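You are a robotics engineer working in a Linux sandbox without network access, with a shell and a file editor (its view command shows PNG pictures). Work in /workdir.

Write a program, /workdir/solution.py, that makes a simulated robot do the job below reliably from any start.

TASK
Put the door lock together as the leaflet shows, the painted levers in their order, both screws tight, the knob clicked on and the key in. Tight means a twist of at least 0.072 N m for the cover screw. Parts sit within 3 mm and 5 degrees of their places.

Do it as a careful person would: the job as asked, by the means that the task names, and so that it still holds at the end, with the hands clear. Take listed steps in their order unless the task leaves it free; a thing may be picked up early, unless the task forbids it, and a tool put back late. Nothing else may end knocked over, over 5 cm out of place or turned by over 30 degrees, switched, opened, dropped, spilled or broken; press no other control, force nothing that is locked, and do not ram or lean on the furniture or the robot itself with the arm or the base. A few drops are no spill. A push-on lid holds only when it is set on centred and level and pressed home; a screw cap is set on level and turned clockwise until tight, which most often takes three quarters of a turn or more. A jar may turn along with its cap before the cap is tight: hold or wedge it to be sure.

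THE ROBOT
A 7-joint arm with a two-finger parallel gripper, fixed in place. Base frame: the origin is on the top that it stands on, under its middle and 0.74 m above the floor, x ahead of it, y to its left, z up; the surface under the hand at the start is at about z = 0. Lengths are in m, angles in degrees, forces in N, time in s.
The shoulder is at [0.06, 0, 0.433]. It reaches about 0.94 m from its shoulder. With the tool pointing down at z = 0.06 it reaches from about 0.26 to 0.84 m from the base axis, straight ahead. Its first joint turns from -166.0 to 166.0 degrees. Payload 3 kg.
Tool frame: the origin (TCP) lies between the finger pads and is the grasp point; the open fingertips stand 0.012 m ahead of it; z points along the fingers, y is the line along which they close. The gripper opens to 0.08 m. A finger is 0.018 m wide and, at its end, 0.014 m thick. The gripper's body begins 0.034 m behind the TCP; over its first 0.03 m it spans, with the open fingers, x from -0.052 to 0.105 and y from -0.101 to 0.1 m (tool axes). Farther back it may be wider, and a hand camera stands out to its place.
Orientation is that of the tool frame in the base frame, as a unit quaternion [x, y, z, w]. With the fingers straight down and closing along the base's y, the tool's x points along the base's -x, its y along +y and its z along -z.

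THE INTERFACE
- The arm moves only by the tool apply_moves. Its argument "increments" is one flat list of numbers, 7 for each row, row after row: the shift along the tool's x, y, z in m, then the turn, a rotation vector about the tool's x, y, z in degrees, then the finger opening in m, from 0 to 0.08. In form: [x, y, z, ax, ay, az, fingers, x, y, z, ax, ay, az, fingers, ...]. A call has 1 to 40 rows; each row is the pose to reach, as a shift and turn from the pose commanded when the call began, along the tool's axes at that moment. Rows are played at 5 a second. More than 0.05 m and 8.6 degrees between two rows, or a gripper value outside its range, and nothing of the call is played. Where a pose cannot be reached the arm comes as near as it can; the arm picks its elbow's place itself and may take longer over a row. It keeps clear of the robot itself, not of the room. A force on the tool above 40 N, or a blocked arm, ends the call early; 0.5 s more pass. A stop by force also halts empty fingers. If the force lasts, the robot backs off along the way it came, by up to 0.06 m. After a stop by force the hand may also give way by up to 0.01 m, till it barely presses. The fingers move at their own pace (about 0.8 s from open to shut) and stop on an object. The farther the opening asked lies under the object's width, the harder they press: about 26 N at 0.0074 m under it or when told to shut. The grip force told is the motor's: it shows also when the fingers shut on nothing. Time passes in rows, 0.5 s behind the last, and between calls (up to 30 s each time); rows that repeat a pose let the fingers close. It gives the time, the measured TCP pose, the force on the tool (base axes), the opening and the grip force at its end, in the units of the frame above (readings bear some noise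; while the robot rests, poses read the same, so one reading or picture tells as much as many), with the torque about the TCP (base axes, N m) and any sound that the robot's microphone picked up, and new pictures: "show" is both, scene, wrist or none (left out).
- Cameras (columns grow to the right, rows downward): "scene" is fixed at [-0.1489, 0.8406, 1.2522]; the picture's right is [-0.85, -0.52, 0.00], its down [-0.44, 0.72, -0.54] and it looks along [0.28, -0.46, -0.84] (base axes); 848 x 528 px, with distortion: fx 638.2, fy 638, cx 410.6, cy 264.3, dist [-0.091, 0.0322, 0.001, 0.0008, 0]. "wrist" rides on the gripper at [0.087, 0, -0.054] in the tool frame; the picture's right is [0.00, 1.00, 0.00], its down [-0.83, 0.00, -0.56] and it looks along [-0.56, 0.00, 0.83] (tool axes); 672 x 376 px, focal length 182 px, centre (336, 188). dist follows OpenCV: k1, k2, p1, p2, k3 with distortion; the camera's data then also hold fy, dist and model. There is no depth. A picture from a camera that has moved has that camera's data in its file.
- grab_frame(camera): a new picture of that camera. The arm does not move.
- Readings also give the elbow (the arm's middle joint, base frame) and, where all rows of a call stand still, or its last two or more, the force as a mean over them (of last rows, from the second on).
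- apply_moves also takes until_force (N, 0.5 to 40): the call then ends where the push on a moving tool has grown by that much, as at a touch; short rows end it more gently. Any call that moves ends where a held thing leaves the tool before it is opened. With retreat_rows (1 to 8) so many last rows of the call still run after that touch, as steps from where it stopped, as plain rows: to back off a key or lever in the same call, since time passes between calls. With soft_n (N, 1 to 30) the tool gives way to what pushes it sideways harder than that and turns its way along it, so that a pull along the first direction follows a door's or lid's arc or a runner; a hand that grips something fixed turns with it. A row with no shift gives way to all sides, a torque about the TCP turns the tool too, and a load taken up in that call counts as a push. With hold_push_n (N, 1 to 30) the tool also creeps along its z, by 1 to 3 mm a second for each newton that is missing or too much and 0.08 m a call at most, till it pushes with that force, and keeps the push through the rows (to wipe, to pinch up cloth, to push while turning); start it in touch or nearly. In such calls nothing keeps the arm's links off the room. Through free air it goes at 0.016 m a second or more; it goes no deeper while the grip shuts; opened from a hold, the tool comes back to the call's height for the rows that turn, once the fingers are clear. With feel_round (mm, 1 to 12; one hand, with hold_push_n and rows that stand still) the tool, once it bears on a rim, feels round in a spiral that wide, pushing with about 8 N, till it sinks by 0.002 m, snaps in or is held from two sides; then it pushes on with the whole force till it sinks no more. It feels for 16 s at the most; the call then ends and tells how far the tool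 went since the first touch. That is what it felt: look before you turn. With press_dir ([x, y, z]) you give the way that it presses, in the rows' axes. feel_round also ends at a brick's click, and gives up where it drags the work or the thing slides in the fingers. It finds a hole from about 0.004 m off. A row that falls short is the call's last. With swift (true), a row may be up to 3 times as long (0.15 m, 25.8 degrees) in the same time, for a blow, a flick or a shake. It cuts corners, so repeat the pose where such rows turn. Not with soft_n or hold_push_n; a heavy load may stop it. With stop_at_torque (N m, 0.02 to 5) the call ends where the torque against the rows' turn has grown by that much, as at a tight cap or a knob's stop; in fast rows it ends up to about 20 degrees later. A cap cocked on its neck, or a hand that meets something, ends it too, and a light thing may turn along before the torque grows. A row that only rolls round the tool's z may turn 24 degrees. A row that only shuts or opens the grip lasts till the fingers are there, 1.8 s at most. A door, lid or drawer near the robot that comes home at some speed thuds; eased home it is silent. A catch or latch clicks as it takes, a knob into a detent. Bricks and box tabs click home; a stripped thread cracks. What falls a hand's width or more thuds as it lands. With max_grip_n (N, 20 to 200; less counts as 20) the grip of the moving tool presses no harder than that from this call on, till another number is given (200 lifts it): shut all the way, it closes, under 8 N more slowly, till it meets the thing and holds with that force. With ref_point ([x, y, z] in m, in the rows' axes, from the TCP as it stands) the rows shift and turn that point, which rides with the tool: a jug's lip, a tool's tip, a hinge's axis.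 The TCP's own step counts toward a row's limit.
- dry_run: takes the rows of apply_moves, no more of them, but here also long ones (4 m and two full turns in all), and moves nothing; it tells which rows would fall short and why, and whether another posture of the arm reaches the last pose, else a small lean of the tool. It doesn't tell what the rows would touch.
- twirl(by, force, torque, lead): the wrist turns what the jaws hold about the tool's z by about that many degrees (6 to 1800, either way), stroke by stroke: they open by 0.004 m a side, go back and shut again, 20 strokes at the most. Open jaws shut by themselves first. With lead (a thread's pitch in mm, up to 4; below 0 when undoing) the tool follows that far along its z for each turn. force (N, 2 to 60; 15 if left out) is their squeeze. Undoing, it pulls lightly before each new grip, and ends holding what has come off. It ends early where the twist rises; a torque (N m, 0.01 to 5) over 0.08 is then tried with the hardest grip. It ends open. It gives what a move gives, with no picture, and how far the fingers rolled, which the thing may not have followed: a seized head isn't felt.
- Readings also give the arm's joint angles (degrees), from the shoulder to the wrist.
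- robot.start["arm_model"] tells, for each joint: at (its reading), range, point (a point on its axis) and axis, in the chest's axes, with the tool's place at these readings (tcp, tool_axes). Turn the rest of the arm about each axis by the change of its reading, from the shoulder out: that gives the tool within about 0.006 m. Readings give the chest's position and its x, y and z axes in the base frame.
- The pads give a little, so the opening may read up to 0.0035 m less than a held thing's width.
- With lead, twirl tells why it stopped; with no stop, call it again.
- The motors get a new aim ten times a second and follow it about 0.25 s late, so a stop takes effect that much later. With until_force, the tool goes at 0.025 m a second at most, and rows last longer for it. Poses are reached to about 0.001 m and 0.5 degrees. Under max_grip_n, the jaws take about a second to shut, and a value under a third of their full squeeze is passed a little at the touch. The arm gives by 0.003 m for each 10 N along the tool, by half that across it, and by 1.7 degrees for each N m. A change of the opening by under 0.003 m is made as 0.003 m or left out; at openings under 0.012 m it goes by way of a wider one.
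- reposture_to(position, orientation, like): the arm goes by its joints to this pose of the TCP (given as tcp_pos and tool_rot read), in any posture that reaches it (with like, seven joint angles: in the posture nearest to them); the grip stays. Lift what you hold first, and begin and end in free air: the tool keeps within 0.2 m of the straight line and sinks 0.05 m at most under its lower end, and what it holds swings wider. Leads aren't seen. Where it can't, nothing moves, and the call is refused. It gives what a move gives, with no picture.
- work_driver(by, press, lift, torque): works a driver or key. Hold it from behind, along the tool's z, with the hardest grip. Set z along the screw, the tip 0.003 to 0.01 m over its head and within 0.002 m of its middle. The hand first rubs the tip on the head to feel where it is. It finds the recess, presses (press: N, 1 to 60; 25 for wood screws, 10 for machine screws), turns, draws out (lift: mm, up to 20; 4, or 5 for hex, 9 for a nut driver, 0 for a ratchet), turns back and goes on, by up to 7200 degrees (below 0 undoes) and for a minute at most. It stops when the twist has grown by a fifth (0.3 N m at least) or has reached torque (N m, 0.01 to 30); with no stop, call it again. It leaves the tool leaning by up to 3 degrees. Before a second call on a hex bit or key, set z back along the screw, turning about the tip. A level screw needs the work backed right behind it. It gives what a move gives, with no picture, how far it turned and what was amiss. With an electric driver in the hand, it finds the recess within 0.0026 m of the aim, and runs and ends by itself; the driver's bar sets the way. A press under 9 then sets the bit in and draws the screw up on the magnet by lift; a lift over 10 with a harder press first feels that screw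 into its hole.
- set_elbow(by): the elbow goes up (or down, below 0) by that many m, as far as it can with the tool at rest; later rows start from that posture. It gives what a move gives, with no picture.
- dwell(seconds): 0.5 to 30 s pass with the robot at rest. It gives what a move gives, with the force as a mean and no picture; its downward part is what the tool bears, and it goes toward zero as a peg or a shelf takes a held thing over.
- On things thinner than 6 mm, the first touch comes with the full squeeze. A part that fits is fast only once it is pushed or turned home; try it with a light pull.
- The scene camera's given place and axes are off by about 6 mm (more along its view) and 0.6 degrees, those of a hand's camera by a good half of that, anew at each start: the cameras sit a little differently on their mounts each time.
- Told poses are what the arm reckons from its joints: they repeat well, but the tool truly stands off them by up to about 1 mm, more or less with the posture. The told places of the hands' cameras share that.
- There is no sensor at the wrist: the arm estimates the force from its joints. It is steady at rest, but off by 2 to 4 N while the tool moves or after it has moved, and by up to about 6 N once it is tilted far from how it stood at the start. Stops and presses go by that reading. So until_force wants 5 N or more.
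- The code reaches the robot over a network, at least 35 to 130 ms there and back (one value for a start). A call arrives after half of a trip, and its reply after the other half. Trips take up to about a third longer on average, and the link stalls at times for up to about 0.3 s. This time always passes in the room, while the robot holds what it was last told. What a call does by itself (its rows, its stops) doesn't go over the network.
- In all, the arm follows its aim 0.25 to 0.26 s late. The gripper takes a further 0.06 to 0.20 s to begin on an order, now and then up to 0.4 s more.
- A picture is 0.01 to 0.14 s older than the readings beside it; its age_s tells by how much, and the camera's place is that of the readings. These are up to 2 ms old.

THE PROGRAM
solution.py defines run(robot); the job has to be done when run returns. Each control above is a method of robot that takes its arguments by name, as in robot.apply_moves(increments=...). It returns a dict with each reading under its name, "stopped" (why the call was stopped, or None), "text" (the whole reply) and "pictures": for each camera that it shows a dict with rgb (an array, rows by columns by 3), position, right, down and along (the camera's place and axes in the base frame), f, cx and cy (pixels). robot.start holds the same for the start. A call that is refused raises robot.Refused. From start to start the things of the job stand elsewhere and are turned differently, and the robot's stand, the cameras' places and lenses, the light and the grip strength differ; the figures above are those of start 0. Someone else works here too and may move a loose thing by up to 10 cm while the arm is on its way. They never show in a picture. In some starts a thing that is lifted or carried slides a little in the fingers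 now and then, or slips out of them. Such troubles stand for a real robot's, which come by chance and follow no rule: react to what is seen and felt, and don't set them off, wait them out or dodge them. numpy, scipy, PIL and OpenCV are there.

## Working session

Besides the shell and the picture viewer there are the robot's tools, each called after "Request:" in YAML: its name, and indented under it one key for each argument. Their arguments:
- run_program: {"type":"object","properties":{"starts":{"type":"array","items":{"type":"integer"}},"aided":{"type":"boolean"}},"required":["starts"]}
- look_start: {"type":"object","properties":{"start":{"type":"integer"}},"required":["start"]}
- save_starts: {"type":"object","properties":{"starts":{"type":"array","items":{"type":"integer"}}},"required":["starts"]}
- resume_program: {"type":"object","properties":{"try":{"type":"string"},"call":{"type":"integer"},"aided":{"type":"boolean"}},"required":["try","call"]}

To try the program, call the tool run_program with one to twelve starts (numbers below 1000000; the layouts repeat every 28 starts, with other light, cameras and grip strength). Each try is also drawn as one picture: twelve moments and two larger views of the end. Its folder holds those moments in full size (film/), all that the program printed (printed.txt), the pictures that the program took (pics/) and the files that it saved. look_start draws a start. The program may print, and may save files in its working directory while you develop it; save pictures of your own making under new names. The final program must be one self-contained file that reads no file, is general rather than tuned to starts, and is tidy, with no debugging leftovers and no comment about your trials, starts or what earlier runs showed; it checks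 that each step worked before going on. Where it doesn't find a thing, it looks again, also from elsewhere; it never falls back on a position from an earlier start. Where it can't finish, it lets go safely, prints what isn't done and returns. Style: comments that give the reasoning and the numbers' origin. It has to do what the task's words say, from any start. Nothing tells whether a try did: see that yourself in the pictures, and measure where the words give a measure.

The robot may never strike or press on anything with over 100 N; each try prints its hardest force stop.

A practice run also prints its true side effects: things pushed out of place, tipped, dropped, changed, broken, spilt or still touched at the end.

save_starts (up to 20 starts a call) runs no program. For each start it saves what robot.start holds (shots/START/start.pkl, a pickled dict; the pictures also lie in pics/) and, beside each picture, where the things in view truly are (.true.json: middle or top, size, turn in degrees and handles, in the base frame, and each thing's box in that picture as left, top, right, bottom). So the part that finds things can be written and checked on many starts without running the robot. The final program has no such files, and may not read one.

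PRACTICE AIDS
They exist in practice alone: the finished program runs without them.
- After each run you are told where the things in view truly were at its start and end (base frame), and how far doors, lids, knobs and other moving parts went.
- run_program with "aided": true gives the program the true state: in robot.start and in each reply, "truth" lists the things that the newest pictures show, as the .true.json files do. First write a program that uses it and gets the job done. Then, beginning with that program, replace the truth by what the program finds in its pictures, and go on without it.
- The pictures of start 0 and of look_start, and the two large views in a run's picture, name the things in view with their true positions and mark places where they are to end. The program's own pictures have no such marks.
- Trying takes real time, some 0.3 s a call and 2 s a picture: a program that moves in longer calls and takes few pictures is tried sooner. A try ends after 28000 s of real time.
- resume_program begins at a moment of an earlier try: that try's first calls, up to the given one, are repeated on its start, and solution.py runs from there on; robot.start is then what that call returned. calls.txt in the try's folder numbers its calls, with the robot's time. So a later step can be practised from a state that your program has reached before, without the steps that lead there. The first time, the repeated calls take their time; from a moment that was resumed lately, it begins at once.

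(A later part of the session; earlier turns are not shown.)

```bash
cd /workdir; cat src/b_kinematics.py src/c_shapes.py
```

```text
# ----------------------------------------------------------------------------
# The arm's kinematics and outline
# ----------------------------------------------------------------------------

# Link lengths and joint ranges as robot.start["arm_model"] gives them, written
# for the posture in which all readings are zero (the arm points straight up).
SHOULDER = np.array([0.06, 0.0, 0.433])
UPPER_ARM = np.array([0.0825, 0.0, 0.316])
FOREARM = np.array([-0.0825, 0.0, 0.384])
WRIST_TO_TCP = np.array([-0.088, 0.0, 0.207])
RANGES = np.array([[-164, 164], [-99, 99], [-164, 164], [6, 174], [-164, 164], [-33, 120], [-209, 119]], float)
FINGERS_DOWN = np.diag([-1.0, 1.0, -1.0])
FINGERTIP = 12 * MM

# The robot's own stand: its plate (which overhangs the bench), the foot under
# it, the base, and the column of the first joint.
STAND = [block(np.eye(4), *corners) for corners in (
    ((-200, -200, 70), (160, 200, 100)), ((-115, -115, 0), (115, 115, 70), True),
    ((-100, -98, 100), (135, 98, 240)), ((-5, -65, 240), (125, 65, 500)),
    ((-200, -200, 100), (-110, 200, 1500)))]


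def links(q):
    """Frames of the upper arm, the forearm, the wrist and the tool for joint angles (... x 7)."""
    q = np.asarray(q, float)
    R3 = rot(2, q[..., 0]) @ rot(1, q[..., 1]) @ rot(2, q[..., 2])
    R4 = R3 @ rot(1, q[..., 3])
    R5 = R4 @ rot(2, q[..., 4])
    R6 = R5 @ rot(1, q[..., 5])
    wrist = SHOULDER + R3 @ UPPER_ARM + R4 @ FOREARM
    return (pose(SHOULDER, R3), pose(wrist, R5), pose(wrist, R6),
            pose(wrist + R6 @ WRIST_TO_TCP, R6 @ rot(2, q[..., 6])))


def tool_pose(q):
    return links(q)[3]


def slack(q):
    """Degrees left to the nearest end of a joint's range."""
    return np.minimum(q - RANGES[:, 0], RANGES[:, 1] - q).min(-1)


def postures(T, step=8.0):
    """All postures that reach a tool pose, in closed form for a series of last joint angles."""
    q7 = np.arange(RANGES[6, 0] + 4, RANGES[6, 1], step)
    R6 = T[:3, :3] @ rot(2, -q7)
    reach = T[:3, 3] - R6 @ WRIST_TO_TCP - SHOULDER
    a, b = length(UPPER_ARM), length(FOREARM)
    found = []
    with np.errstate(invalid='ignore', divide='ignore'):
        bend = np.arccos((length(reach) ** 2 - a * a - b * b) / (2 * a * b))
        q4 = np.degrees(bend + np.arctan2(*UPPER_ARM[::2]) - np.arctan2(*FOREARM[::2]))
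        u = rot(1, -q4) @ UPPER_ARM + FOREARM
        w = np.einsum('nji,nj->ni', R6, reach)
        roll = np.degrees(np.arcsin(-w[:, 1] / u[:, 0]))
        for q5 in (roll, wrap(180 - roll)):
            q6 = wrap(np.degrees(np.arctan2(u[:, 0] * np.cos(np.radians(q5)), u[:, 2]) - np.arctan2(w[:, 0], w[:, 2])))
            M = R6 @ rot(1, -q6) @ rot(2, -q5) @ rot(1, -q4)
            for s in (1, -1):
                q1 = np.degrees(np.arctan2(s * M[:, 1, 2], s * M[:, 0, 2]))
                q3 = np.degrees(np.arctan2(s * M[:, 2, 1], -s * M[:, 2, 0]))
                found.append(np.stack([q1, s * tilt_of(M), q3, q4, q5, q6, q7], 1))
    q = np.concatenate(found)
    return q[slack(q) > 0]


def follow(q, path):
    """Postures (steps x n x 7) along tool poses, by the least joint motion, as the controller moves."""
    q, out = np.array(q, float), []
    for T in path:
        for _ in range(2):
            upper, fore, wrist, tool = links(q)
            axes = np.stack([np.broadcast_to(Z, (len(q), 3)), rot(2, q[:, 0]) @ Y, upper[:, :3, 2], upper[:, :3, 1],
                             fore[:, :3, 2], fore[:, :3, 1], tool[:, :3, 2]], 1)
            pivots = np.stack([upper[:, :3, 3]] * 3 + [spot(upper, UPPER_ARM)] + [wrist[:, :3, 3]] * 2
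                              + [tool[:, :3, 3]], 1)
            J = np.concatenate([np.cross(axes, tool[:, None, :3, 3] - pivots), axes], 2)
            error = np.c_[T[:3, 3] - tool[:, :3, 3], np.radians(turn_of(T @ inv(tool)))]
            q = q + np.degrees(J @ np.linalg.solve(np.swapaxes(J, 1, 2) @ J + 1e-5 * np.eye(6), error[..., None]))[..., 0]
        out.append(q)
    return np.array(out)


def spheres(*groups):
    """Spheres (x, y, z, radius) from groups of coordinates in mm."""
    return np.concatenate([grid(*(np.atleast_1d(v) for v in group)) for group in groups]) * MM


# The links and the hand as spheres, sized from pictures of the robot.
LINK_SPHERES = (
    spheres((0, 0, [130, 220], 62), (82, [-50, 50], 316, 62)),
    spheres((0, 0, [-290, -220], 60), (0, -40, -170, 50), (0, -85, [-120, -60], 42), (0, -75, 0, 54)),
    spheres((0, 0, 0, 56), (-88, 0, [-40, 5, 50], 48)))
PALM_SPHERES = spheres(
    ([-12, 12], np.linspace(-92, 92, 14), -42, 8), (0, np.linspace(-82, 82, 7), [-62, -104], 24),
    (0, [-66, 66], -130, 30), (95, [-8, 8], -66, 21), (40, 0, -90, 12), (62, 0, -80, 12),
    (-41, [-7, 7], [-52, -72], 13))


def finger_spheres(opening):
    one = spheres(([-5.5, 0, 5.5], [4, 10.5], [8, 0], 4), ([-5, 5], 13, -11, 6), ([-5, 5], 19, -22, 7))
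    one[:, 1] += opening / 2
    return np.concatenate([one, one * [1, -1, 1, 1]])


def hand_spheres(opening):
    return np.concatenate([PALM_SPHERES, finger_spheres(opening)])


def clearance(q, hand, blocks):
    """Least distance of the arm and the hand's spheres to the blocks, the stand and the shoulder."""
    groups = LINK_SPHERES + (hand,)
    points = np.concatenate([carry(T, s[:, :3]) for T, s in zip(links(q), groups)], -2)
    radii = np.concatenate([s[:, 3] for s in groups])
    n = len(LINK_SPHERES[0])
    least = np.minimum(gap(points, radii, blocks), gap(points[..., 2:, :], radii[2:], STAND))
    for side, drop in ((-0.065, 0), (0.065, 0), (-0.04, 0.09), (0.04, 0.09)):
        bulge = SHOULDER + rot(2, q[..., 0]) @ np.array([0, side, -drop])
        least = np.minimum(least, (length(points[..., n:, :] - bulge[..., None, :]) - radii[n:]).min(-1) - 0.06)
    return least


def plan_route(start, goal, hand, blocks, margin, rng):
    """Postures between which the joints can run straight with the margin kept (a two-tree random search).

    Near either end, which may itself be closer to something, the margin grows with the tool's way.
    """
    ends = np.array([start, goal])
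    end_room = clearance(ends, hand, blocks) - 1.5 * MM
    end_points = tool_pose(ends)[:, :3, 3]

    def free_share(a, b):
        """How much of the way from a to b is free."""
        f = np.linspace(0, 1, int(np.abs((b - a) * [1, 1, 0.7, 0.7, 0.4, 0.4, 0.25]).sum() / 2.5) + 3)
        q = a + f[:, None] * (b - a)
        away = length(tool_pose(q)[:, None, :3, 3] - end_points)
        hit = clearance(q, hand, blocks) < np.minimum(margin, (end_room + 0.15 * away).min(1))
        return f[max(hit.argmax() - 2, 0)] if hit.any() else 1.0

    if free_share(start, goal) == 1:
        return [start, goal]
    for height in end_points[:, 2].max() + np.array([0, 0.03, 0.07, 0.12, 0.18, 0.26]):
        raised = [follow([q], pose(np.linspace(0, height - z, 5)[1:, None] * Z) @ tool_pose(q))[-1, 0]
                  for q, z in zip(ends, end_points[:, 2]) if height > z + 5 * MM]
        route = [start, *raised, goal]
        if all(slack(q) > 2 for q in raised) and all(free_share(a, b) == 1 for a, b in zip(route, route[1:])):
            return route
    trees = [[[start]], [[goal]]]
    for attempt in range(300):
        grown, other = trees[attempt % 2], trees[1 - attempt % 2]
        # Samples lean back and open the elbow, which lifts the hand over the bench.
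        sample = start + rng.uniform(-0.1, 1.1) * (goal - start) + rng.normal(0, 6 + attempt / 3, 7)
        sample[1] *= rng.uniform(0, 1)
        sample[3] -= rng.uniform(0, 30)
        sample = np.clip(sample, RANGES[:, 0] + 6, RANGES[:, 1] - 6)
        branch = min(grown, key=lambda way: length(way[-1] - sample))
        share = free_share(branch[-1], sample)
        if share == 0:
            continue
        branch = branch + [branch[-1] + share * (sample - branch[-1])]
        grown.append(branch)
        meeting = min(other, key=lambda way: length(way[-1] - branch[-1]))
        if free_share(branch[-1], meeting[-1]) == 1:
            way = (branch + meeting[::-1])[::1 if attempt % 2 == 0 else -1]
            route, i = [way[0]], 0
            while i < len(way) - 1:
                i = next(j for j in range(len(way) - 1, i, -1) if j == i + 1 or free_share(way[i], way[j]) == 1)
                route.append(way[i])
            return route
    return None
# ----------------------------------------------------------------------------
# Shapes. A solid is a list of faces, a face a list of loops (its rim, then its
# holes) that run anticlockwise as seen from outside. Solids are given in mm.
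# ----------------------------------------------------------------------------

def circle(radius, x=0, y=0, sides=20):
    a = np.arange(sides) * 2 * np.pi / sides
    return np.c_[x + radius * np.cos(a), y + radius * np.sin(a)]


def rectangle(x0, x1, y0, y1):
    return np.array([[x0, y0], [x1, y0], [x1, y1], [x0, y1]], float)


def level(outline, z):
    return np.c_[outline, np.full(len(outline), float(z))]


def band(lower, upper):
    """The faces between two loops."""
    return [[quad] for quad in np.stack([lower, np.roll(lower, -1, 0), np.roll(upper, -1, 0), upper], 1)]


def prism(outline, z0, z1, holes=()):
    loops = [np.array(outline, float)] + [np.array(hole, float)[::-1] for hole in holes]
    faces = [[level(loop, z1) for loop in loops], [level(loop[::-1], z0) for loop in loops]]
    return faces + [face for loop in loops for face in band(level(loop, z0), level(loop, z1))]


def box(x0, x1, y0, y1, z0, z1):
    return prism(rectangle(x0, x1, y0, y1), z0, z1)


def loft(loops):
    return [[loops[0][::-1]], [loops[-1]]] + [face for a, b in zip(loops, loops[1:]) for face in band(a, b)]


def lathe(profile, x=0, y=0, sides=20):
    """A round solid from (radius, z) pairs, bottom first."""
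    return loft([level(circle(radius, x, y, sides), z) for radius, z in profile])


def mark(outline, z):
    """Something flat on an upper face: paint, or the mouth of a blind hole."""
    return [[level(outline, z)]]


def moved(solid, R=np.eye(3), shift=(0, 0, 0)):
    return [[loop @ R.T + shift for loop in face] for face in solid]


class Shape:
    """Solids prepared for matching with pictures: points along their edges, and what hides them."""

    def __init__(self, solids, spacing=1.5):
        triangles, normals, edges, self.boxes = [], [], {}, []
        for number, solid in enumerate(solids):
            for face in solid:
                normal = unit(np.cross(face[0], np.roll(face[0], -1, 0)).sum(0))
                for loop in face:
                    if len(solid) > 1:
                        triangles += [loop[[0, i, i + 1]] for i in range(1, len(loop) - 1)]
                        normals += [normal] * (len(loop) - 2)
                    corners = list(map(tuple, loop))
                    for a, b in zip(corners, corners[1:] + corners[:1]):
                        edges.setdefault((number, frozenset((a, b))), [a, b, normal, normal])[3] = normal
            corners = np.concatenate([face[0] for face in solid])
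            if len(solid) > 1:
                low, high = corners.min(0), corners.max(0)
                round_ = length((corners - (low + high) / 2)[:, :2]).max() < 0.51 * (high - low)[:2].min()
                self.boxes.append((low, high, round_))
        self.triangles, self.normals = np.array(triangles) * MM, np.array(normals)
        self.corners = np.unique(self.triangles.reshape(-1, 3), axis=0)
        self.low, self.high = self.corners.min(0), self.corners.max(0)
        self.middle = (self.low + self.high) / 2
        self.radius = length(self.corners - self.middle).max()

        self.edges = np.array(list(edges.values()))
        a, b, left, right = self.edges.transpose(1, 0, 2)
        count = np.maximum(np.round(length(b - a) / spacing), 1).astype(int)
        edge = np.repeat(np.arange(len(a)), count)
        share = np.concatenate([(np.arange(n) + 0.5) / n for n in count])
        points = (a[edge] + share[:, None] * (b - a)[edge]) * MM
        left, right = left[edge], right[edge]
        sharp = ((left * right).sum(1) < np.cos(np.radians(33))) | (left == right).all(1)
        # Where two solids meet flush, or one lies in the other, no edge shows.
        over_left, over_right, over_both = (self.holds(points + 0.2 * MM * d)
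                                            for d in (left - right, right - left, left + right))
        keep = ~(over_left & over_right) & ((over_left | over_right) == over_both) | (left == right).all(1)
        keep = np.where(sharp, keep, ~over_both)
        self.edge, self.share = edge[keep], share[keep]
        self.points, self.left, self.right, self.sharp = points[keep], left[keep], right[keep], sharp[keep]
        self.steps = ((b - a) / count[:, None])[self.edge] * MM

    def crossings(self, eye, points, side=1, short=0.0):
        """How often the sight line to each point enters the solids (side -1: leaves them)."""
        height = ((eye - self.triangles[:, 0]) * self.normals).sum(1)
        facing = side * height > 0
        a, b, c = (self.triangles[facing] - eye).transpose(1, 0, 2)
        rays = points - eye
        signs = [rays @ np.cross(p, q).T < 0 for p, q in ((a, b), (b, c), (c, a))]
        passed = side * (rays @ self.normals[facing].T + height[facing]) < -short
        through = passed & (signs[0] == signs[1]) & (signs[0] == signs[2])
        # The triangles of a hole run the other way round and cancel those of its face.
        return side * (2 * (through & signs[0]).sum(1) - through.sum(1))

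    def holds(self, points):
        far = np.array([0.31, 0.47, 0.83])
        return self.crossings(far, points) > self.crossings(far, points, -1)

    def hides(self, eye, points):
        return self.crossings(eye, points, short=0.15 * MM) > 0

    def visible(self, eye):
        """Indices of the edge points that show from an eye (in the shape's frame)."""
        rays = eye - self.points
        left, right = (rays * self.left).sum(1) > 0, (rays * self.right).sum(1) > 0
        shown = np.flatnonzero(np.where(self.sharp, left | right, left != right))
        return shown[~self.hides(eye, self.points[shown])]

    def blocks(self, T):
        return [block(T, *bounds) for bounds in self.boxes]


SIDES = np.r_[np.eye(3), -np.eye(3)]


class Thing(Shape):
    """A shape with what the search needs: its colour, points that have it, and the ways it can lie."""

    def __init__(self, colour, solids, coloured=None, stance=None, spacing=1.5, spins=None, stripes=()):
        super().__init__(solids, spacing)
        rng = np.random.default_rng(0)
        inner = rng.uniform(self.low, self.high, (1500, 3))
        self.inner = inner[self.holds(inner)]
        self.colour, self.centre, self.loose, self.spins = colour, self.inner.mean(0), stance is None, spins
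        self.rests = self.stable_rests(rng) if self.loose else np.array([stance])
        self.tops = np.array([self.top(side, rng) if coloured is None else rng.uniform(*coloured, (48, 3)) * MM
                              for side in SIDES])

        # Edge points for the search, those first that show from most sides.
        looks = Shape([*solids, *stripes], spacing) if stripes else self
        shown = np.where(looks.sharp, 1, 0.3) * (0.3 if self.loose else 1e-6)
        for eye in rot(2, np.arange(10, 360, 45)) @ np.array([0.15, 0, 0.25]) + self.middle:
            shown[looks.visible(eye)] += 1
        order = np.argsort(rng.exponential(size=len(shown)) / (shown * length(looks.steps)))
        self.samples = [a[order] for a in (looks.points, unit(looks.steps), looks.left, looks.right, looks.sharp)]

    def top(self, side, rng):
        """Points on the faces that look up when that side is up."""
        a, b, c = self.triangles.transpose(1, 0, 2)
        area = length(np.cross(b - a, c - a)) * (self.normals @ side > 0.6)
        chosen = rng.choice(len(area), 200, p=area / area.sum())
        points = np.einsum('ni,nij->nj', rng.dirichlet([1, 1, 1], 200), self.triangles[chosen])
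        good = self.holds(points - 0.3 * MM * self.normals[chosen]) & ~self.hides(side + 0.01, points)
        return np.resize(points[good], (48, 3))

    def swatches(self, T, count):
        """Points to read the colour at. Upright faces of metal mirror the bench, so they lie on top."""
        return self.tops[(T[..., 2, :3] @ SIDES.T).argmax(-1), :count]

    def stable_rests(self, rng):
        """Upright for one half; for the other, on faces of the hull that the centre of mass lies over."""
        hull = ConvexHull(self.corners)
        normals, offsets = hull.equations[:, :3], hull.equations[:, 3]
        feet = self.centre - normals * (normals @ self.centre + offsets)[:, None]
        a, b, c = self.corners[hull.simplices].transpose(1, 0, 2)
        chance = length(np.cross(b - a, c - a)) * ((feet @ normals.T + offsets).max(1) < 0.01 * MM)
        return np.array([np.eye(3)] * 24 + [Rotation.align_vectors(-Z, normal)[0].as_matrix()
                                            for normal in rng.choice(normals, 24, p=chance / chance.sum())])

    def foot(self, T):
        """Height of the lowest corner."""
        return (T[..., 2, :3] @ self.corners.T).min(-1) + T[..., 2, 3]
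```

```bash
cd /workdir; cat src/d_parts.py
```

```text
# ----------------------------------------------------------------------------
# The things of the job, measured from close pictures (mm). Each stands on z = 0
# of its frame and is turned as it sits in the case: x toward the keep, y toward
# the snib.
# ----------------------------------------------------------------------------

BOARD, FLOOR, RIM = 22, 25, 45
SPINDLE_AXIS, KEY_AXIS, PIVOT = (14, 16), (5, -42), (-46, -14)
POSTS = ((-62, 18), (60, 16))


def ring(outer, inner, z0, z1, x=0, y=0):
    return prism(circle(outer, x, y), z0, z1, [circle(inner, x, y)])


def case_solids():
    walls = [(-80, -77, -65, 65), (-77, 80, -65, -62), (-77, 21.6, 62, 65), (42.4, 80, 62, 65),
             (77, 80, -62, -30), (77, 80, 2, 31), (77, 80, 53, 62)]
    ribs = [(-24, -12, -3.5, -0.3), (-24, -12, -27.7, -24.5), (-33.8, -30.7, -22, -6), (-33, -13, 31.6, 34.5),
            (-33, -13, 49.5, 52.4), (28, 40, 34.5, 37.5), (28, 40, 46.5, 49.5)]
    return ([box(-104.4, 127.6, -91.6, 91.6, 0, BOARD), box(-80, 80, -65, 65, BOARD, FLOOR),
             box(80, 115.5, -71.3, 71.3, BOARD, FLOOR), box(16, 48, 65, 78, BOARD, FLOOR),
             box(-46.5, -42, 34.5, 49.5, FLOOR, 39),
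             ring(11, 7.3, FLOOR, 28, *SPINDLE_AXIS), ring(5.5, 3.5, FLOOR, 28, *KEY_AXIS),
             lathe([(7.5, FLOOR), (7.5, 29)], *PIVOT), lathe([(3.5, 29), (3.5, 41.8), (1.8, RIM)], *PIVOT)]
            + [box(*wall, FLOOR, RIM) for wall in walls] + [box(*rib, FLOOR, 28.8) for rib in ribs]
            + [ring(6.5, 2.8, FLOOR, RIM, *post) for post in POSTS]
            + [lathe([(3, FLOOR), (3, 38.5), (1.6, 41)], 101, y) for y in (-63, 63)]
            + [lathe([(4.5, BOARD), (4.5, 23.5)], x, y) for x in (-94, 117.3) for y in (-81.4, 81.4)])


def lever(colour, belly):
    """A lever about its pivot hole; the five differ in how far the belly bulges."""
    outline = [(-10, -7), (-7, -10), (22.5, -10), (35, -belly), (65, -belly), (74.5, -12), (92, -12), (92, 12),
               (10, 12), (-7, 10), (-10, 7)]
    return Thing(colour, [prism(outline, 0, 2.4, [circle(4.1), rectangle(60, 68, -7.2, 7.2), rectangle(72, 80, -4.3, 4.3)]),
                          mark(rectangle(8, 56, -9.2, 11), 2.4)], ((9, -9, 2.4), (55, 9, 2.4)))


def knob_solids():
    rings = ((20, 11.6, 26), (25.9, 16.1, 30), (27, 16.5, 40.4), (24.5, 13.4, 44), (18.1, 10, 47.7))
    return [lathe([(11, 0), (11, 26)]), loft([level(circle(1) * [a, b], z) for a, b, z in rings])]


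UPRIGHT, LEAFLET_LEAN = np.eye(3), rot(0, 60)
SCREW = Thing('grey', [lathe([(2.3, 0), (2.3, 12)]), lathe([(4.3, 12), (4.3, 14.5), (3.3, 16)])], spacing=1)
THINGS = {
    'stand': Thing('grey', [box(-200, 160, -200, 200, 70, 100), lathe([(115, 0), (115, 70)], sides=40)],
                   None, UPRIGHT, 4),
    'case': Thing('grey', case_solids(), ((-75, -60, 25), (112, 60, 27)), UPRIGHT),
    'leaflet': Thing('grey', [box(-210, 210, 0, 305, -1, 0)], None, LEAFLET_LEAN, 4),
    'drivers': Thing('green', [box(-95, 95, -35, 35, 0, 70), box(23, 63, -20, 20, 110, 224),
                               lathe([(14, 100), (14, 196)], -40.5, 0)], ((25, -17, 130), (60, 17, 224)), UPRIGHT, 4),
    'rack': Thing('wood', [box(-130, 130, -128, 128, 0, 6)]
                  + [box(x - 4, x + 4, -119, 119, 6, 14.8) for x in (-102, -42, 40, 100)], None, UPRIGHT, 4),
    'pin block': Thing('wood', [box(-79, 79, -20, 20, 0, 22.6)], None, UPRIGHT, 2),
    'cover': Thing('grey', [prism(rectangle(-80, 80, -65, 65), 0, 2.5,
                                  [circle(3.1, *POSTS[0]), circle(3.1, *POSTS[1]), circle(7.7, *SPINDLE_AXIS)]),
                            box(-57.2, -18.1, -33, -21, 2.5, 12.5), lathe([(13.8, 2.5), (13.8, 8.5)], 5, -46.5),
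                            mark(circle(4, *KEY_AXIS), 8.5), mark(rectangle(2.4, 7.6, -55.7, -45), 8.5)]),
    'keep': Thing('grey', [box(-15.4, 15.4, -71, 71, 21.5, 24), box(12.6, 15.4, -71, 71, 0, 21.5),
                           box(-15.4, 12.6, -71, -55, 0, 21.5), box(-15.4, 12.6, 55, 71, 0, 21.5)]),
    'red lever': lever('red', 13.4), 'blue lever': lever('blue', 15.3), 'green lever': lever('green', 14.3),
    'orange lever': lever('orange', 16.2), 'yellow lever': lever('yellow', 17.2),
    'latch bolt': Thing('grey', [box(-50.5, -43.4, -12, 10.6, 0, 15), box(-43.4, 12.7, -2, 6, 0, 13), moved(
        prism([(12.7, 0), (50.3, 0), (50.3, 2.8), (37.8, 17), (12.7, 17)], -12, 8), rot(0, 90))]),
    'deadbolt': Thing('brass', [box(-62, 26.8, -9.8, 9.8, 0, 3.1), box(26.8, 62.1, -14.8, 14.8, 0, 15.9),
                                lathe([(3, 3), (3, 15.8), (1.6, 19)], -2, 0)]),
    'knob': Thing('brass', knob_solids()),
    'rose': Thing('brass', [lathe([(20, 0), (20, 7.5), (17.3, 10)], sides=32), mark(circle(6.1), 10)]),
    'snib': Thing('brass', [box(-14, 14, 2.3, 12.3, 0, 19), box(-9.3, 9.3, -3.2, 2.3, 0, 14),
                            box(-8, 8, -12.3, -3.2, 0, 14)]),
    'follower': Thing('brass', [lathe([(6.8, 0), (6.8, 3.5)]), lathe([(10, 3.5), (10, 16.5)]),
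                                box(-9, -2.2, 4, 20.5, 4, 14.6),
                                prism(circle(6.8), 16.5, 22.5, [rectangle(-4.3, 4.3, -4.3, 4.3)])]),
    'key': Thing('grey', [moved(prism(circle(13, 0, 59.7), -2.2, 2.2, [circle(5.6, 0, 62.4)]), rot(2, 90) @ rot(0, 90)),
                          lathe([(2.9, 0), (2.9, 48)]), box(-1.3, 1.3, -12.8, -2, 5, 18.2)]),
    'spindle': Thing('grey', [box(-4, 4, -4, 4, 0, 56)]),
    'spring': Thing('grey', [moved(lathe([(6.6, -17.2), (6.6, 17.2)]), rot(1, 90))], spins=0,
                    stripes=[moved(lathe([(6.7, x), (6.7, x + 2)]), rot(1, 90)) for x in (-12, -1, 10)]),
    'first screw': SCREW, 'second screw': SCREW,
}
```

```bash
cd /workdir; cat src/e_view.py src/f_arm.py
```

```text
# ----------------------------------------------------------------------------
# Pictures, and fitting shapes to their edges
# ----------------------------------------------------------------------------

def camera_pose(picture):
    axes = np.array([picture['right'], picture['down'], picture['along']]).T
    return pose(picture['position'], Rotation.from_matrix(axes).as_matrix())


def sample(image, pixels):
    """Image values between the pixels, at (rows x columns x 2) places."""
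    return cv2.remap(image, pixels.astype(np.float32), None, cv2.INTER_LINEAR,
                     borderMode=cv2.BORDER_REPLICATE).astype(np.float32)


def finger_poses(tool, opening):
    return [tool @ at(yaw=yaw) @ pose(Y * opening / 2) for yaw in (0, 180)]


# The hand camera in the tool frame, as the pictures' data tell it.
TOLD_MOUNT = camera_pose({'position': (0.08667, 0, -0.053), 'right': Y, 'down': (-0.827, 0, -0.5622),
                          'along': (-0.5622, 0, 0.827)})
PAD = Shape([loft([level(rectangle(-8.8, 8.8, 1.1, 8.6), -5.8), level(rectangle(-8.8, 8.8, 1.1, 9.6), 9.2)])], 1)
FINGER_HULLS = [grid([-9, 9], [0, 14.5], [-6, 12]) * MM,
                np.r_[grid([-9, 9], [5, 14.5], [-6]), grid([-10.5, 10.5], [5, 27], [-26, -36])] * MM]


class View:
    def __init__(self, tool, mount, picture, opening):
        self.tool, self.rgb, self.opening = tool, picture['rgb'], opening
        self.f, self.centre = picture['f'], np.array([picture['cx'], picture['cy']]) - 0.5
        self.smooth = cv2.GaussianBlur(self.rgb, (0, 0), 0.5)
        self.remount(mount)

    def remount(self, mount):
        """Place the camera, and mask the fingers and the hand's body, which begins at row 324."""
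        self.T, clear = self.tool @ mount, np.zeros(self.rgb.shape[:2], np.uint8)
        clear[1:324, 1:-1] = 1
        for finger in finger_poses(self.tool, self.opening):
            for hull in FINGER_HULLS:
                cv2.fillConvexPoly(clear, cv2.convexHull(self.project(carry(finger, hull)).round().astype(np.int32)), 0)
        self.clear = cv2.erode(clear, None, iterations=2) > 0

    @property
    def eye(self):
        return self.T[:3, 3]

    def project(self, points):
        local = (points - self.eye) @ self.T[:3, :3]
        return local[..., :2] * (self.f / np.maximum(local[..., 2:], 1e-3)) + self.centre

    def shows(self, pixels):
        rows, columns = self.clear.shape
        u, v = np.moveaxis(np.clip(pixels + 0.5, 0, [columns - 1, rows - 1]).astype(int), -1, 0)
        return self.clear[v, u]

    def edge_points(self, shape, T, others=()):
        """Which of a shape's edge points this picture shows, past other things (shape, pose)."""
        shown = shape.visible(spot(inv(T), self.eye))
        shown = shown[self.shows(self.project(carry(T, shape.points[shown])))]
        for other, place in others:
            points = carry(T, shape.points[shown])
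            behind = shadowed(self.eye, points, [block(place, other.low / MM, other.high / MM)])
            if behind.any():
                behind[behind] = other.hides(spot(inv(place), self.eye), carry(inv(place), points[behind]))
                shown = shown[~behind]
        return shown

    def nearest_edges(self, pixels, normals, reach):
        """For each pixel, the way along its normal to the likeliest edge, and how plain that is (0 to 1)."""
        offsets = np.arange(-reach - 1.5, reach + 1.6, 0.5)
        line = pixels[:, None] + offsets[:, None] * normals[:, None]
        along = normals[:, None, ::-1] * [1, -1]
        colours = sum(sample(self.smooth, line + k * along) for k in (-1, 0, 1)) / 3
        slope = length(colours[:, 2:] - colours[:, :-2])
        contrast = slope / (length(colours[:, 1:-1]) + 60)
        peak = (slope[:, 1:-1] >= slope[:, :-2]) & (slope[:, 1:-1] > slope[:, 2:])
        plain = peak * np.clip((contrast[:, 1:-1] - 0.012) / 0.05, 0, None)
        best = (np.sqrt(plain) * np.exp(-(offsets[2:-2] / reach) ** 2)).argmax(1)
        n = np.arange(len(pixels))
        before, top, after = slope[n, best], slope[n, best + 1], slope[n, best + 2]
        fine = 0.25 * (after - before) / np.maximum(2 * top - before - after, 1e-3)
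        return offsets[best + 2] + np.clip(fine, -0.25, 0.25), np.minimum(plain[n, best], 1)


class Match:
    """A shape's edge points paired with the edges of one picture."""

    def __init__(self, view, shape, T, shown, reach):
        self.points = carry(T, shape.points[shown])
        pixels = view.project(self.points)
        steps = view.project(self.points + shape.steps[shown] @ T[:3, :3].T) - pixels
        normals = unit(steps)[:, ::-1] * [1, -1]
        self.errors, plain = view.nearest_edges(pixels, normals, reach)
        self.extent = np.minimum(length(steps), 3) / 2
        self.weights = self.extent * plain / (1 + (self.errors / (0.35 * reach)) ** 2) ** 2
        self.support = self.extent * plain * np.exp(-self.errors ** 2)
        self.slopes = np.stack([((view.project(self.points + 0.01 * MM * axis) - pixels) * normals).sum(1) * 100
                                for axis in np.eye(3)], 1)

    def jacobian(self, frame):
        """Pixels per mm and degree of a motion along and about the frame's axes."""
        arms = (self.points - frame[:3, 3]) / MM
        return np.c_[self.slopes @ frame[:3, :3], np.radians(np.cross(arms, self.slopes) @ frame[:3, :3])]


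def fit(shape, T, views, spread, frame=None, others=(), reach=4.0):
    """Lay a shape's edges on those of the pictures; gives the pose and the share of edges found.

    The spread (mm and degrees, along and about the frame's axes) tells how far off the first pose may be.
    """
    frame = pose(spot(T, shape.middle)) if frame is None else frame
    start, motion, stiffness, found = inv(frame) @ T, np.zeros(6), 2 / np.square(spread), 0.0
    for step, span in enumerate(np.geomspace(reach, 1.2, 9)):
        if step % 4 == 0:
            shown = [view.edge_points(shape, T, others) for view in views]
        matches = [Match(view, shape, T, points, span) for view, points in zip(views, shown) if len(points) > 3]
        H, g = np.diag(stiffness), -stiffness * motion
        for match in matches:
            J = match.jacobian(frame)
            H, g = H + J.T * match.weights @ J, g + J.T * match.weights @ match.errors
        motion += np.linalg.solve(H, g)
        T = frame @ nudge(motion) @ start
        found = sum(match.support.sum() for match in matches) / (sum(match.extent.sum() for match in matches) + 3)
    return T, found


def mount_from_pads(views):
    """The camera's mount, shifted so that the dark finger pads lie on their pictures (to about 1 mm)."""
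    shifts, total = grid(*[np.arange(-10, 11)] * 3) * MM, 0
    for view in views:
        light = np.log(view.smooth.sum(-1, dtype=np.float32) + 30)
        for T in finger_poses(view.tool, view.opening):
            rim = PAD.points[PAD.visible(spot(inv(T), view.eye))][::3] - PAD.middle
            inner, outer = (sample(light, view.project(carry(T, PAD.middle + scale * rim)
                                                       - (shifts @ view.tool[:3, :3].T)[:, None]))
                            for scale in (0.87, 1.13))
            total += np.clip(outer - inner, -0.4, 0.4).sum(1)
    return pose(shifts[total.argmax()]) @ TOLD_MOUNT


def calibrate(views, mount, case):
    """Fit the camera's mount and the case's pose together to pictures from many sides.

    The case fixes how the camera is turned, the finger pads where it sits. Each picture
    may also be shifted by a few tenths of a mm, as the arm's reckoning varies with its posture.
    """
    stiffness = 1 / np.r_[2, 2, 2, 0.5, 0.5, 0.5, 5, 5, 1, 0.1, 0.1, 2, np.full(3 * len(views), 0.35)] ** 2
    total, shape = np.zeros(len(stiffness)), THINGS['case']
    for reach in np.geomspace(5, 1.2, 12):
        H, g = np.diag(stiffness), -stiffness * total
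        for view, own in zip(views, np.arange(12, len(total)).reshape(-1, 3)):
            view.remount(mount)
            T = pose(total[own] * MM) @ case
            match = Match(view, shape, T, view.edge_points(shape, T), reach)
            terms = [(match, np.c_[-match.jacobian(view.T), match.jacobian(T), match.slopes], np.r_[:12, own])]
            for T in finger_poses(view.tool, view.opening):
                shown = PAD.visible(spot(inv(T), view.eye))
                match = Match(view, PAD, T, shown[PAD.points[shown, 1] > 1.5 * MM], min(reach, 3))
                terms.append((match, -match.jacobian(view.T), np.r_[:6]))
            for match, J, columns in terms:
                H[np.ix_(columns, columns)] += J.T * match.weights @ J
                g[columns] += J.T * match.weights @ match.errors
        step = np.linalg.solve(H, g)
        total, mount, case = total + step, mount @ nudge(step[:6]), case @ nudge(step[6:12])
    return mount, case
# ----------------------------------------------------------------------------
# Moving the arm
# ----------------------------------------------------------------------------

class Setback(Exception):
    """A step did not work out; the text says how."""


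class NoWay(Setback):
    """The arm cannot get somewhere; nothing was touched."""


class Arm:
    def __init__(self, robot):
        self.robot, self.rng, self.mount = robot, np.random.default_rng(0), TOLD_MOUNT
        self.note(robot.start)
        self.aim, self.opening = self.T, min(self.width, 0.08)
        self.load = np.zeros((0, 4))

    def note(self, reply):
        self.reply, self.stopped = reply, reply.get('stopped')
        self.q, self.force = np.array(reply['joint angles']), np.array(reply['ft_force'])
        self.T = pose(reply['tcp_pos'], Rotation.from_quat(reply['tool_rot']).as_matrix())
        self.width = reply['gripper_width']

    def outline(self):
        """The hand and what it carries, as spheres."""
        return np.concatenate([hand_spheres(max(self.width, self.opening)), self.load])

    def play(self, poses, opening=None, **options):
        """One row for each pose. Rows count from the pose last commanded, so that is kept track of."""
        self.opening = self.opening if opening is None else float(np.clip(opening, 0, 0.08))
        steps = inv(self.aim) @ np.array(poses)
        rows = np.c_[steps[:, :3, 3], turn_of(steps), np.full(len(steps), self.opening)]
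        self.note(self.robot.apply_moves(increments=rows.ravel().tolist(), **options))
        yielded = self.stopped or 'hold_push_n' in options or 'soft_n' in options
        self.aim = self.T if yielded else poses[-1]

    def line(self, goal, step=0.03, still=0, **options):
        way = inv(self.aim) @ goal
        count = int(max(length(way[:3, 3]) / step, length(turn_of(way)) / 7)) + 1
        poses = list(between(self.aim, goal, np.arange(1, count + 1) / count)) + [goal] * still
        for first in range(0, len(poses), 40):
            self.play(poses[first:first + 40], **options)
            if self.stopped:
                break

    def posture_for(self, T, blocks):
        """The best posture for a pose, or None: elbow up, far from the joints' ends, near the present one."""
        q = postures(T)
        q = q[slack(q) > 4]
        room = clearance(q, PALM_SPHERES[:1], blocks)
        cost = (0.3 * np.abs(q - self.q).sum(1) + np.abs(q[:, 2]) - 10 * np.minimum(slack(q), 25)
                - 5 * np.minimum(room / MM, 30))
        return q[np.where(room > 8 * MM, cost, np.inf).argmin()] if (room > 8 * MM).any() else None

    def travel(self, goal, blocks):
        """Go to a posture by the joints, 25 mm clear of everything."""
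        route = plan_route(self.q, goal, self.outline(), blocks, 25 * MM, self.rng)
        if route is None:
            raise NoWay('there is no free way for the arm')
        for a, b in zip(route, route[1:]):
            count = int(np.abs((b - a) * [1, 1, 1, 1, 1, 1, 0.3]).max() / 60) + 1
            for q in np.linspace(a, b, count + 1)[1:]:
                self.reposture(q)

    def reposture(self, q):
        T = tool_pose(q)
        try:
            self.note(self.robot.reposture_to(position=T[:3, 3].tolist(), like=q.tolist(),
                                              orientation=Rotation.from_matrix(T[:3, :3]).as_quat().tolist()))
        except self.robot.Refused as refusal:
            raise NoWay(f'the arm refused a move ({refusal})') from None
        self.aim = self.T if self.stopped else T
        if self.stopped:
            raise Setback(f'the arm was stopped on its way ({self.stopped})')

    def look(self):
        self.play([self.aim], show='wrist')
        picture = self.reply['pictures']['wrist']
        self.T = camera_pose(picture) @ inv(TOLD_MOUNT)
        return View(self.T, self.mount, picture, self.width)
```

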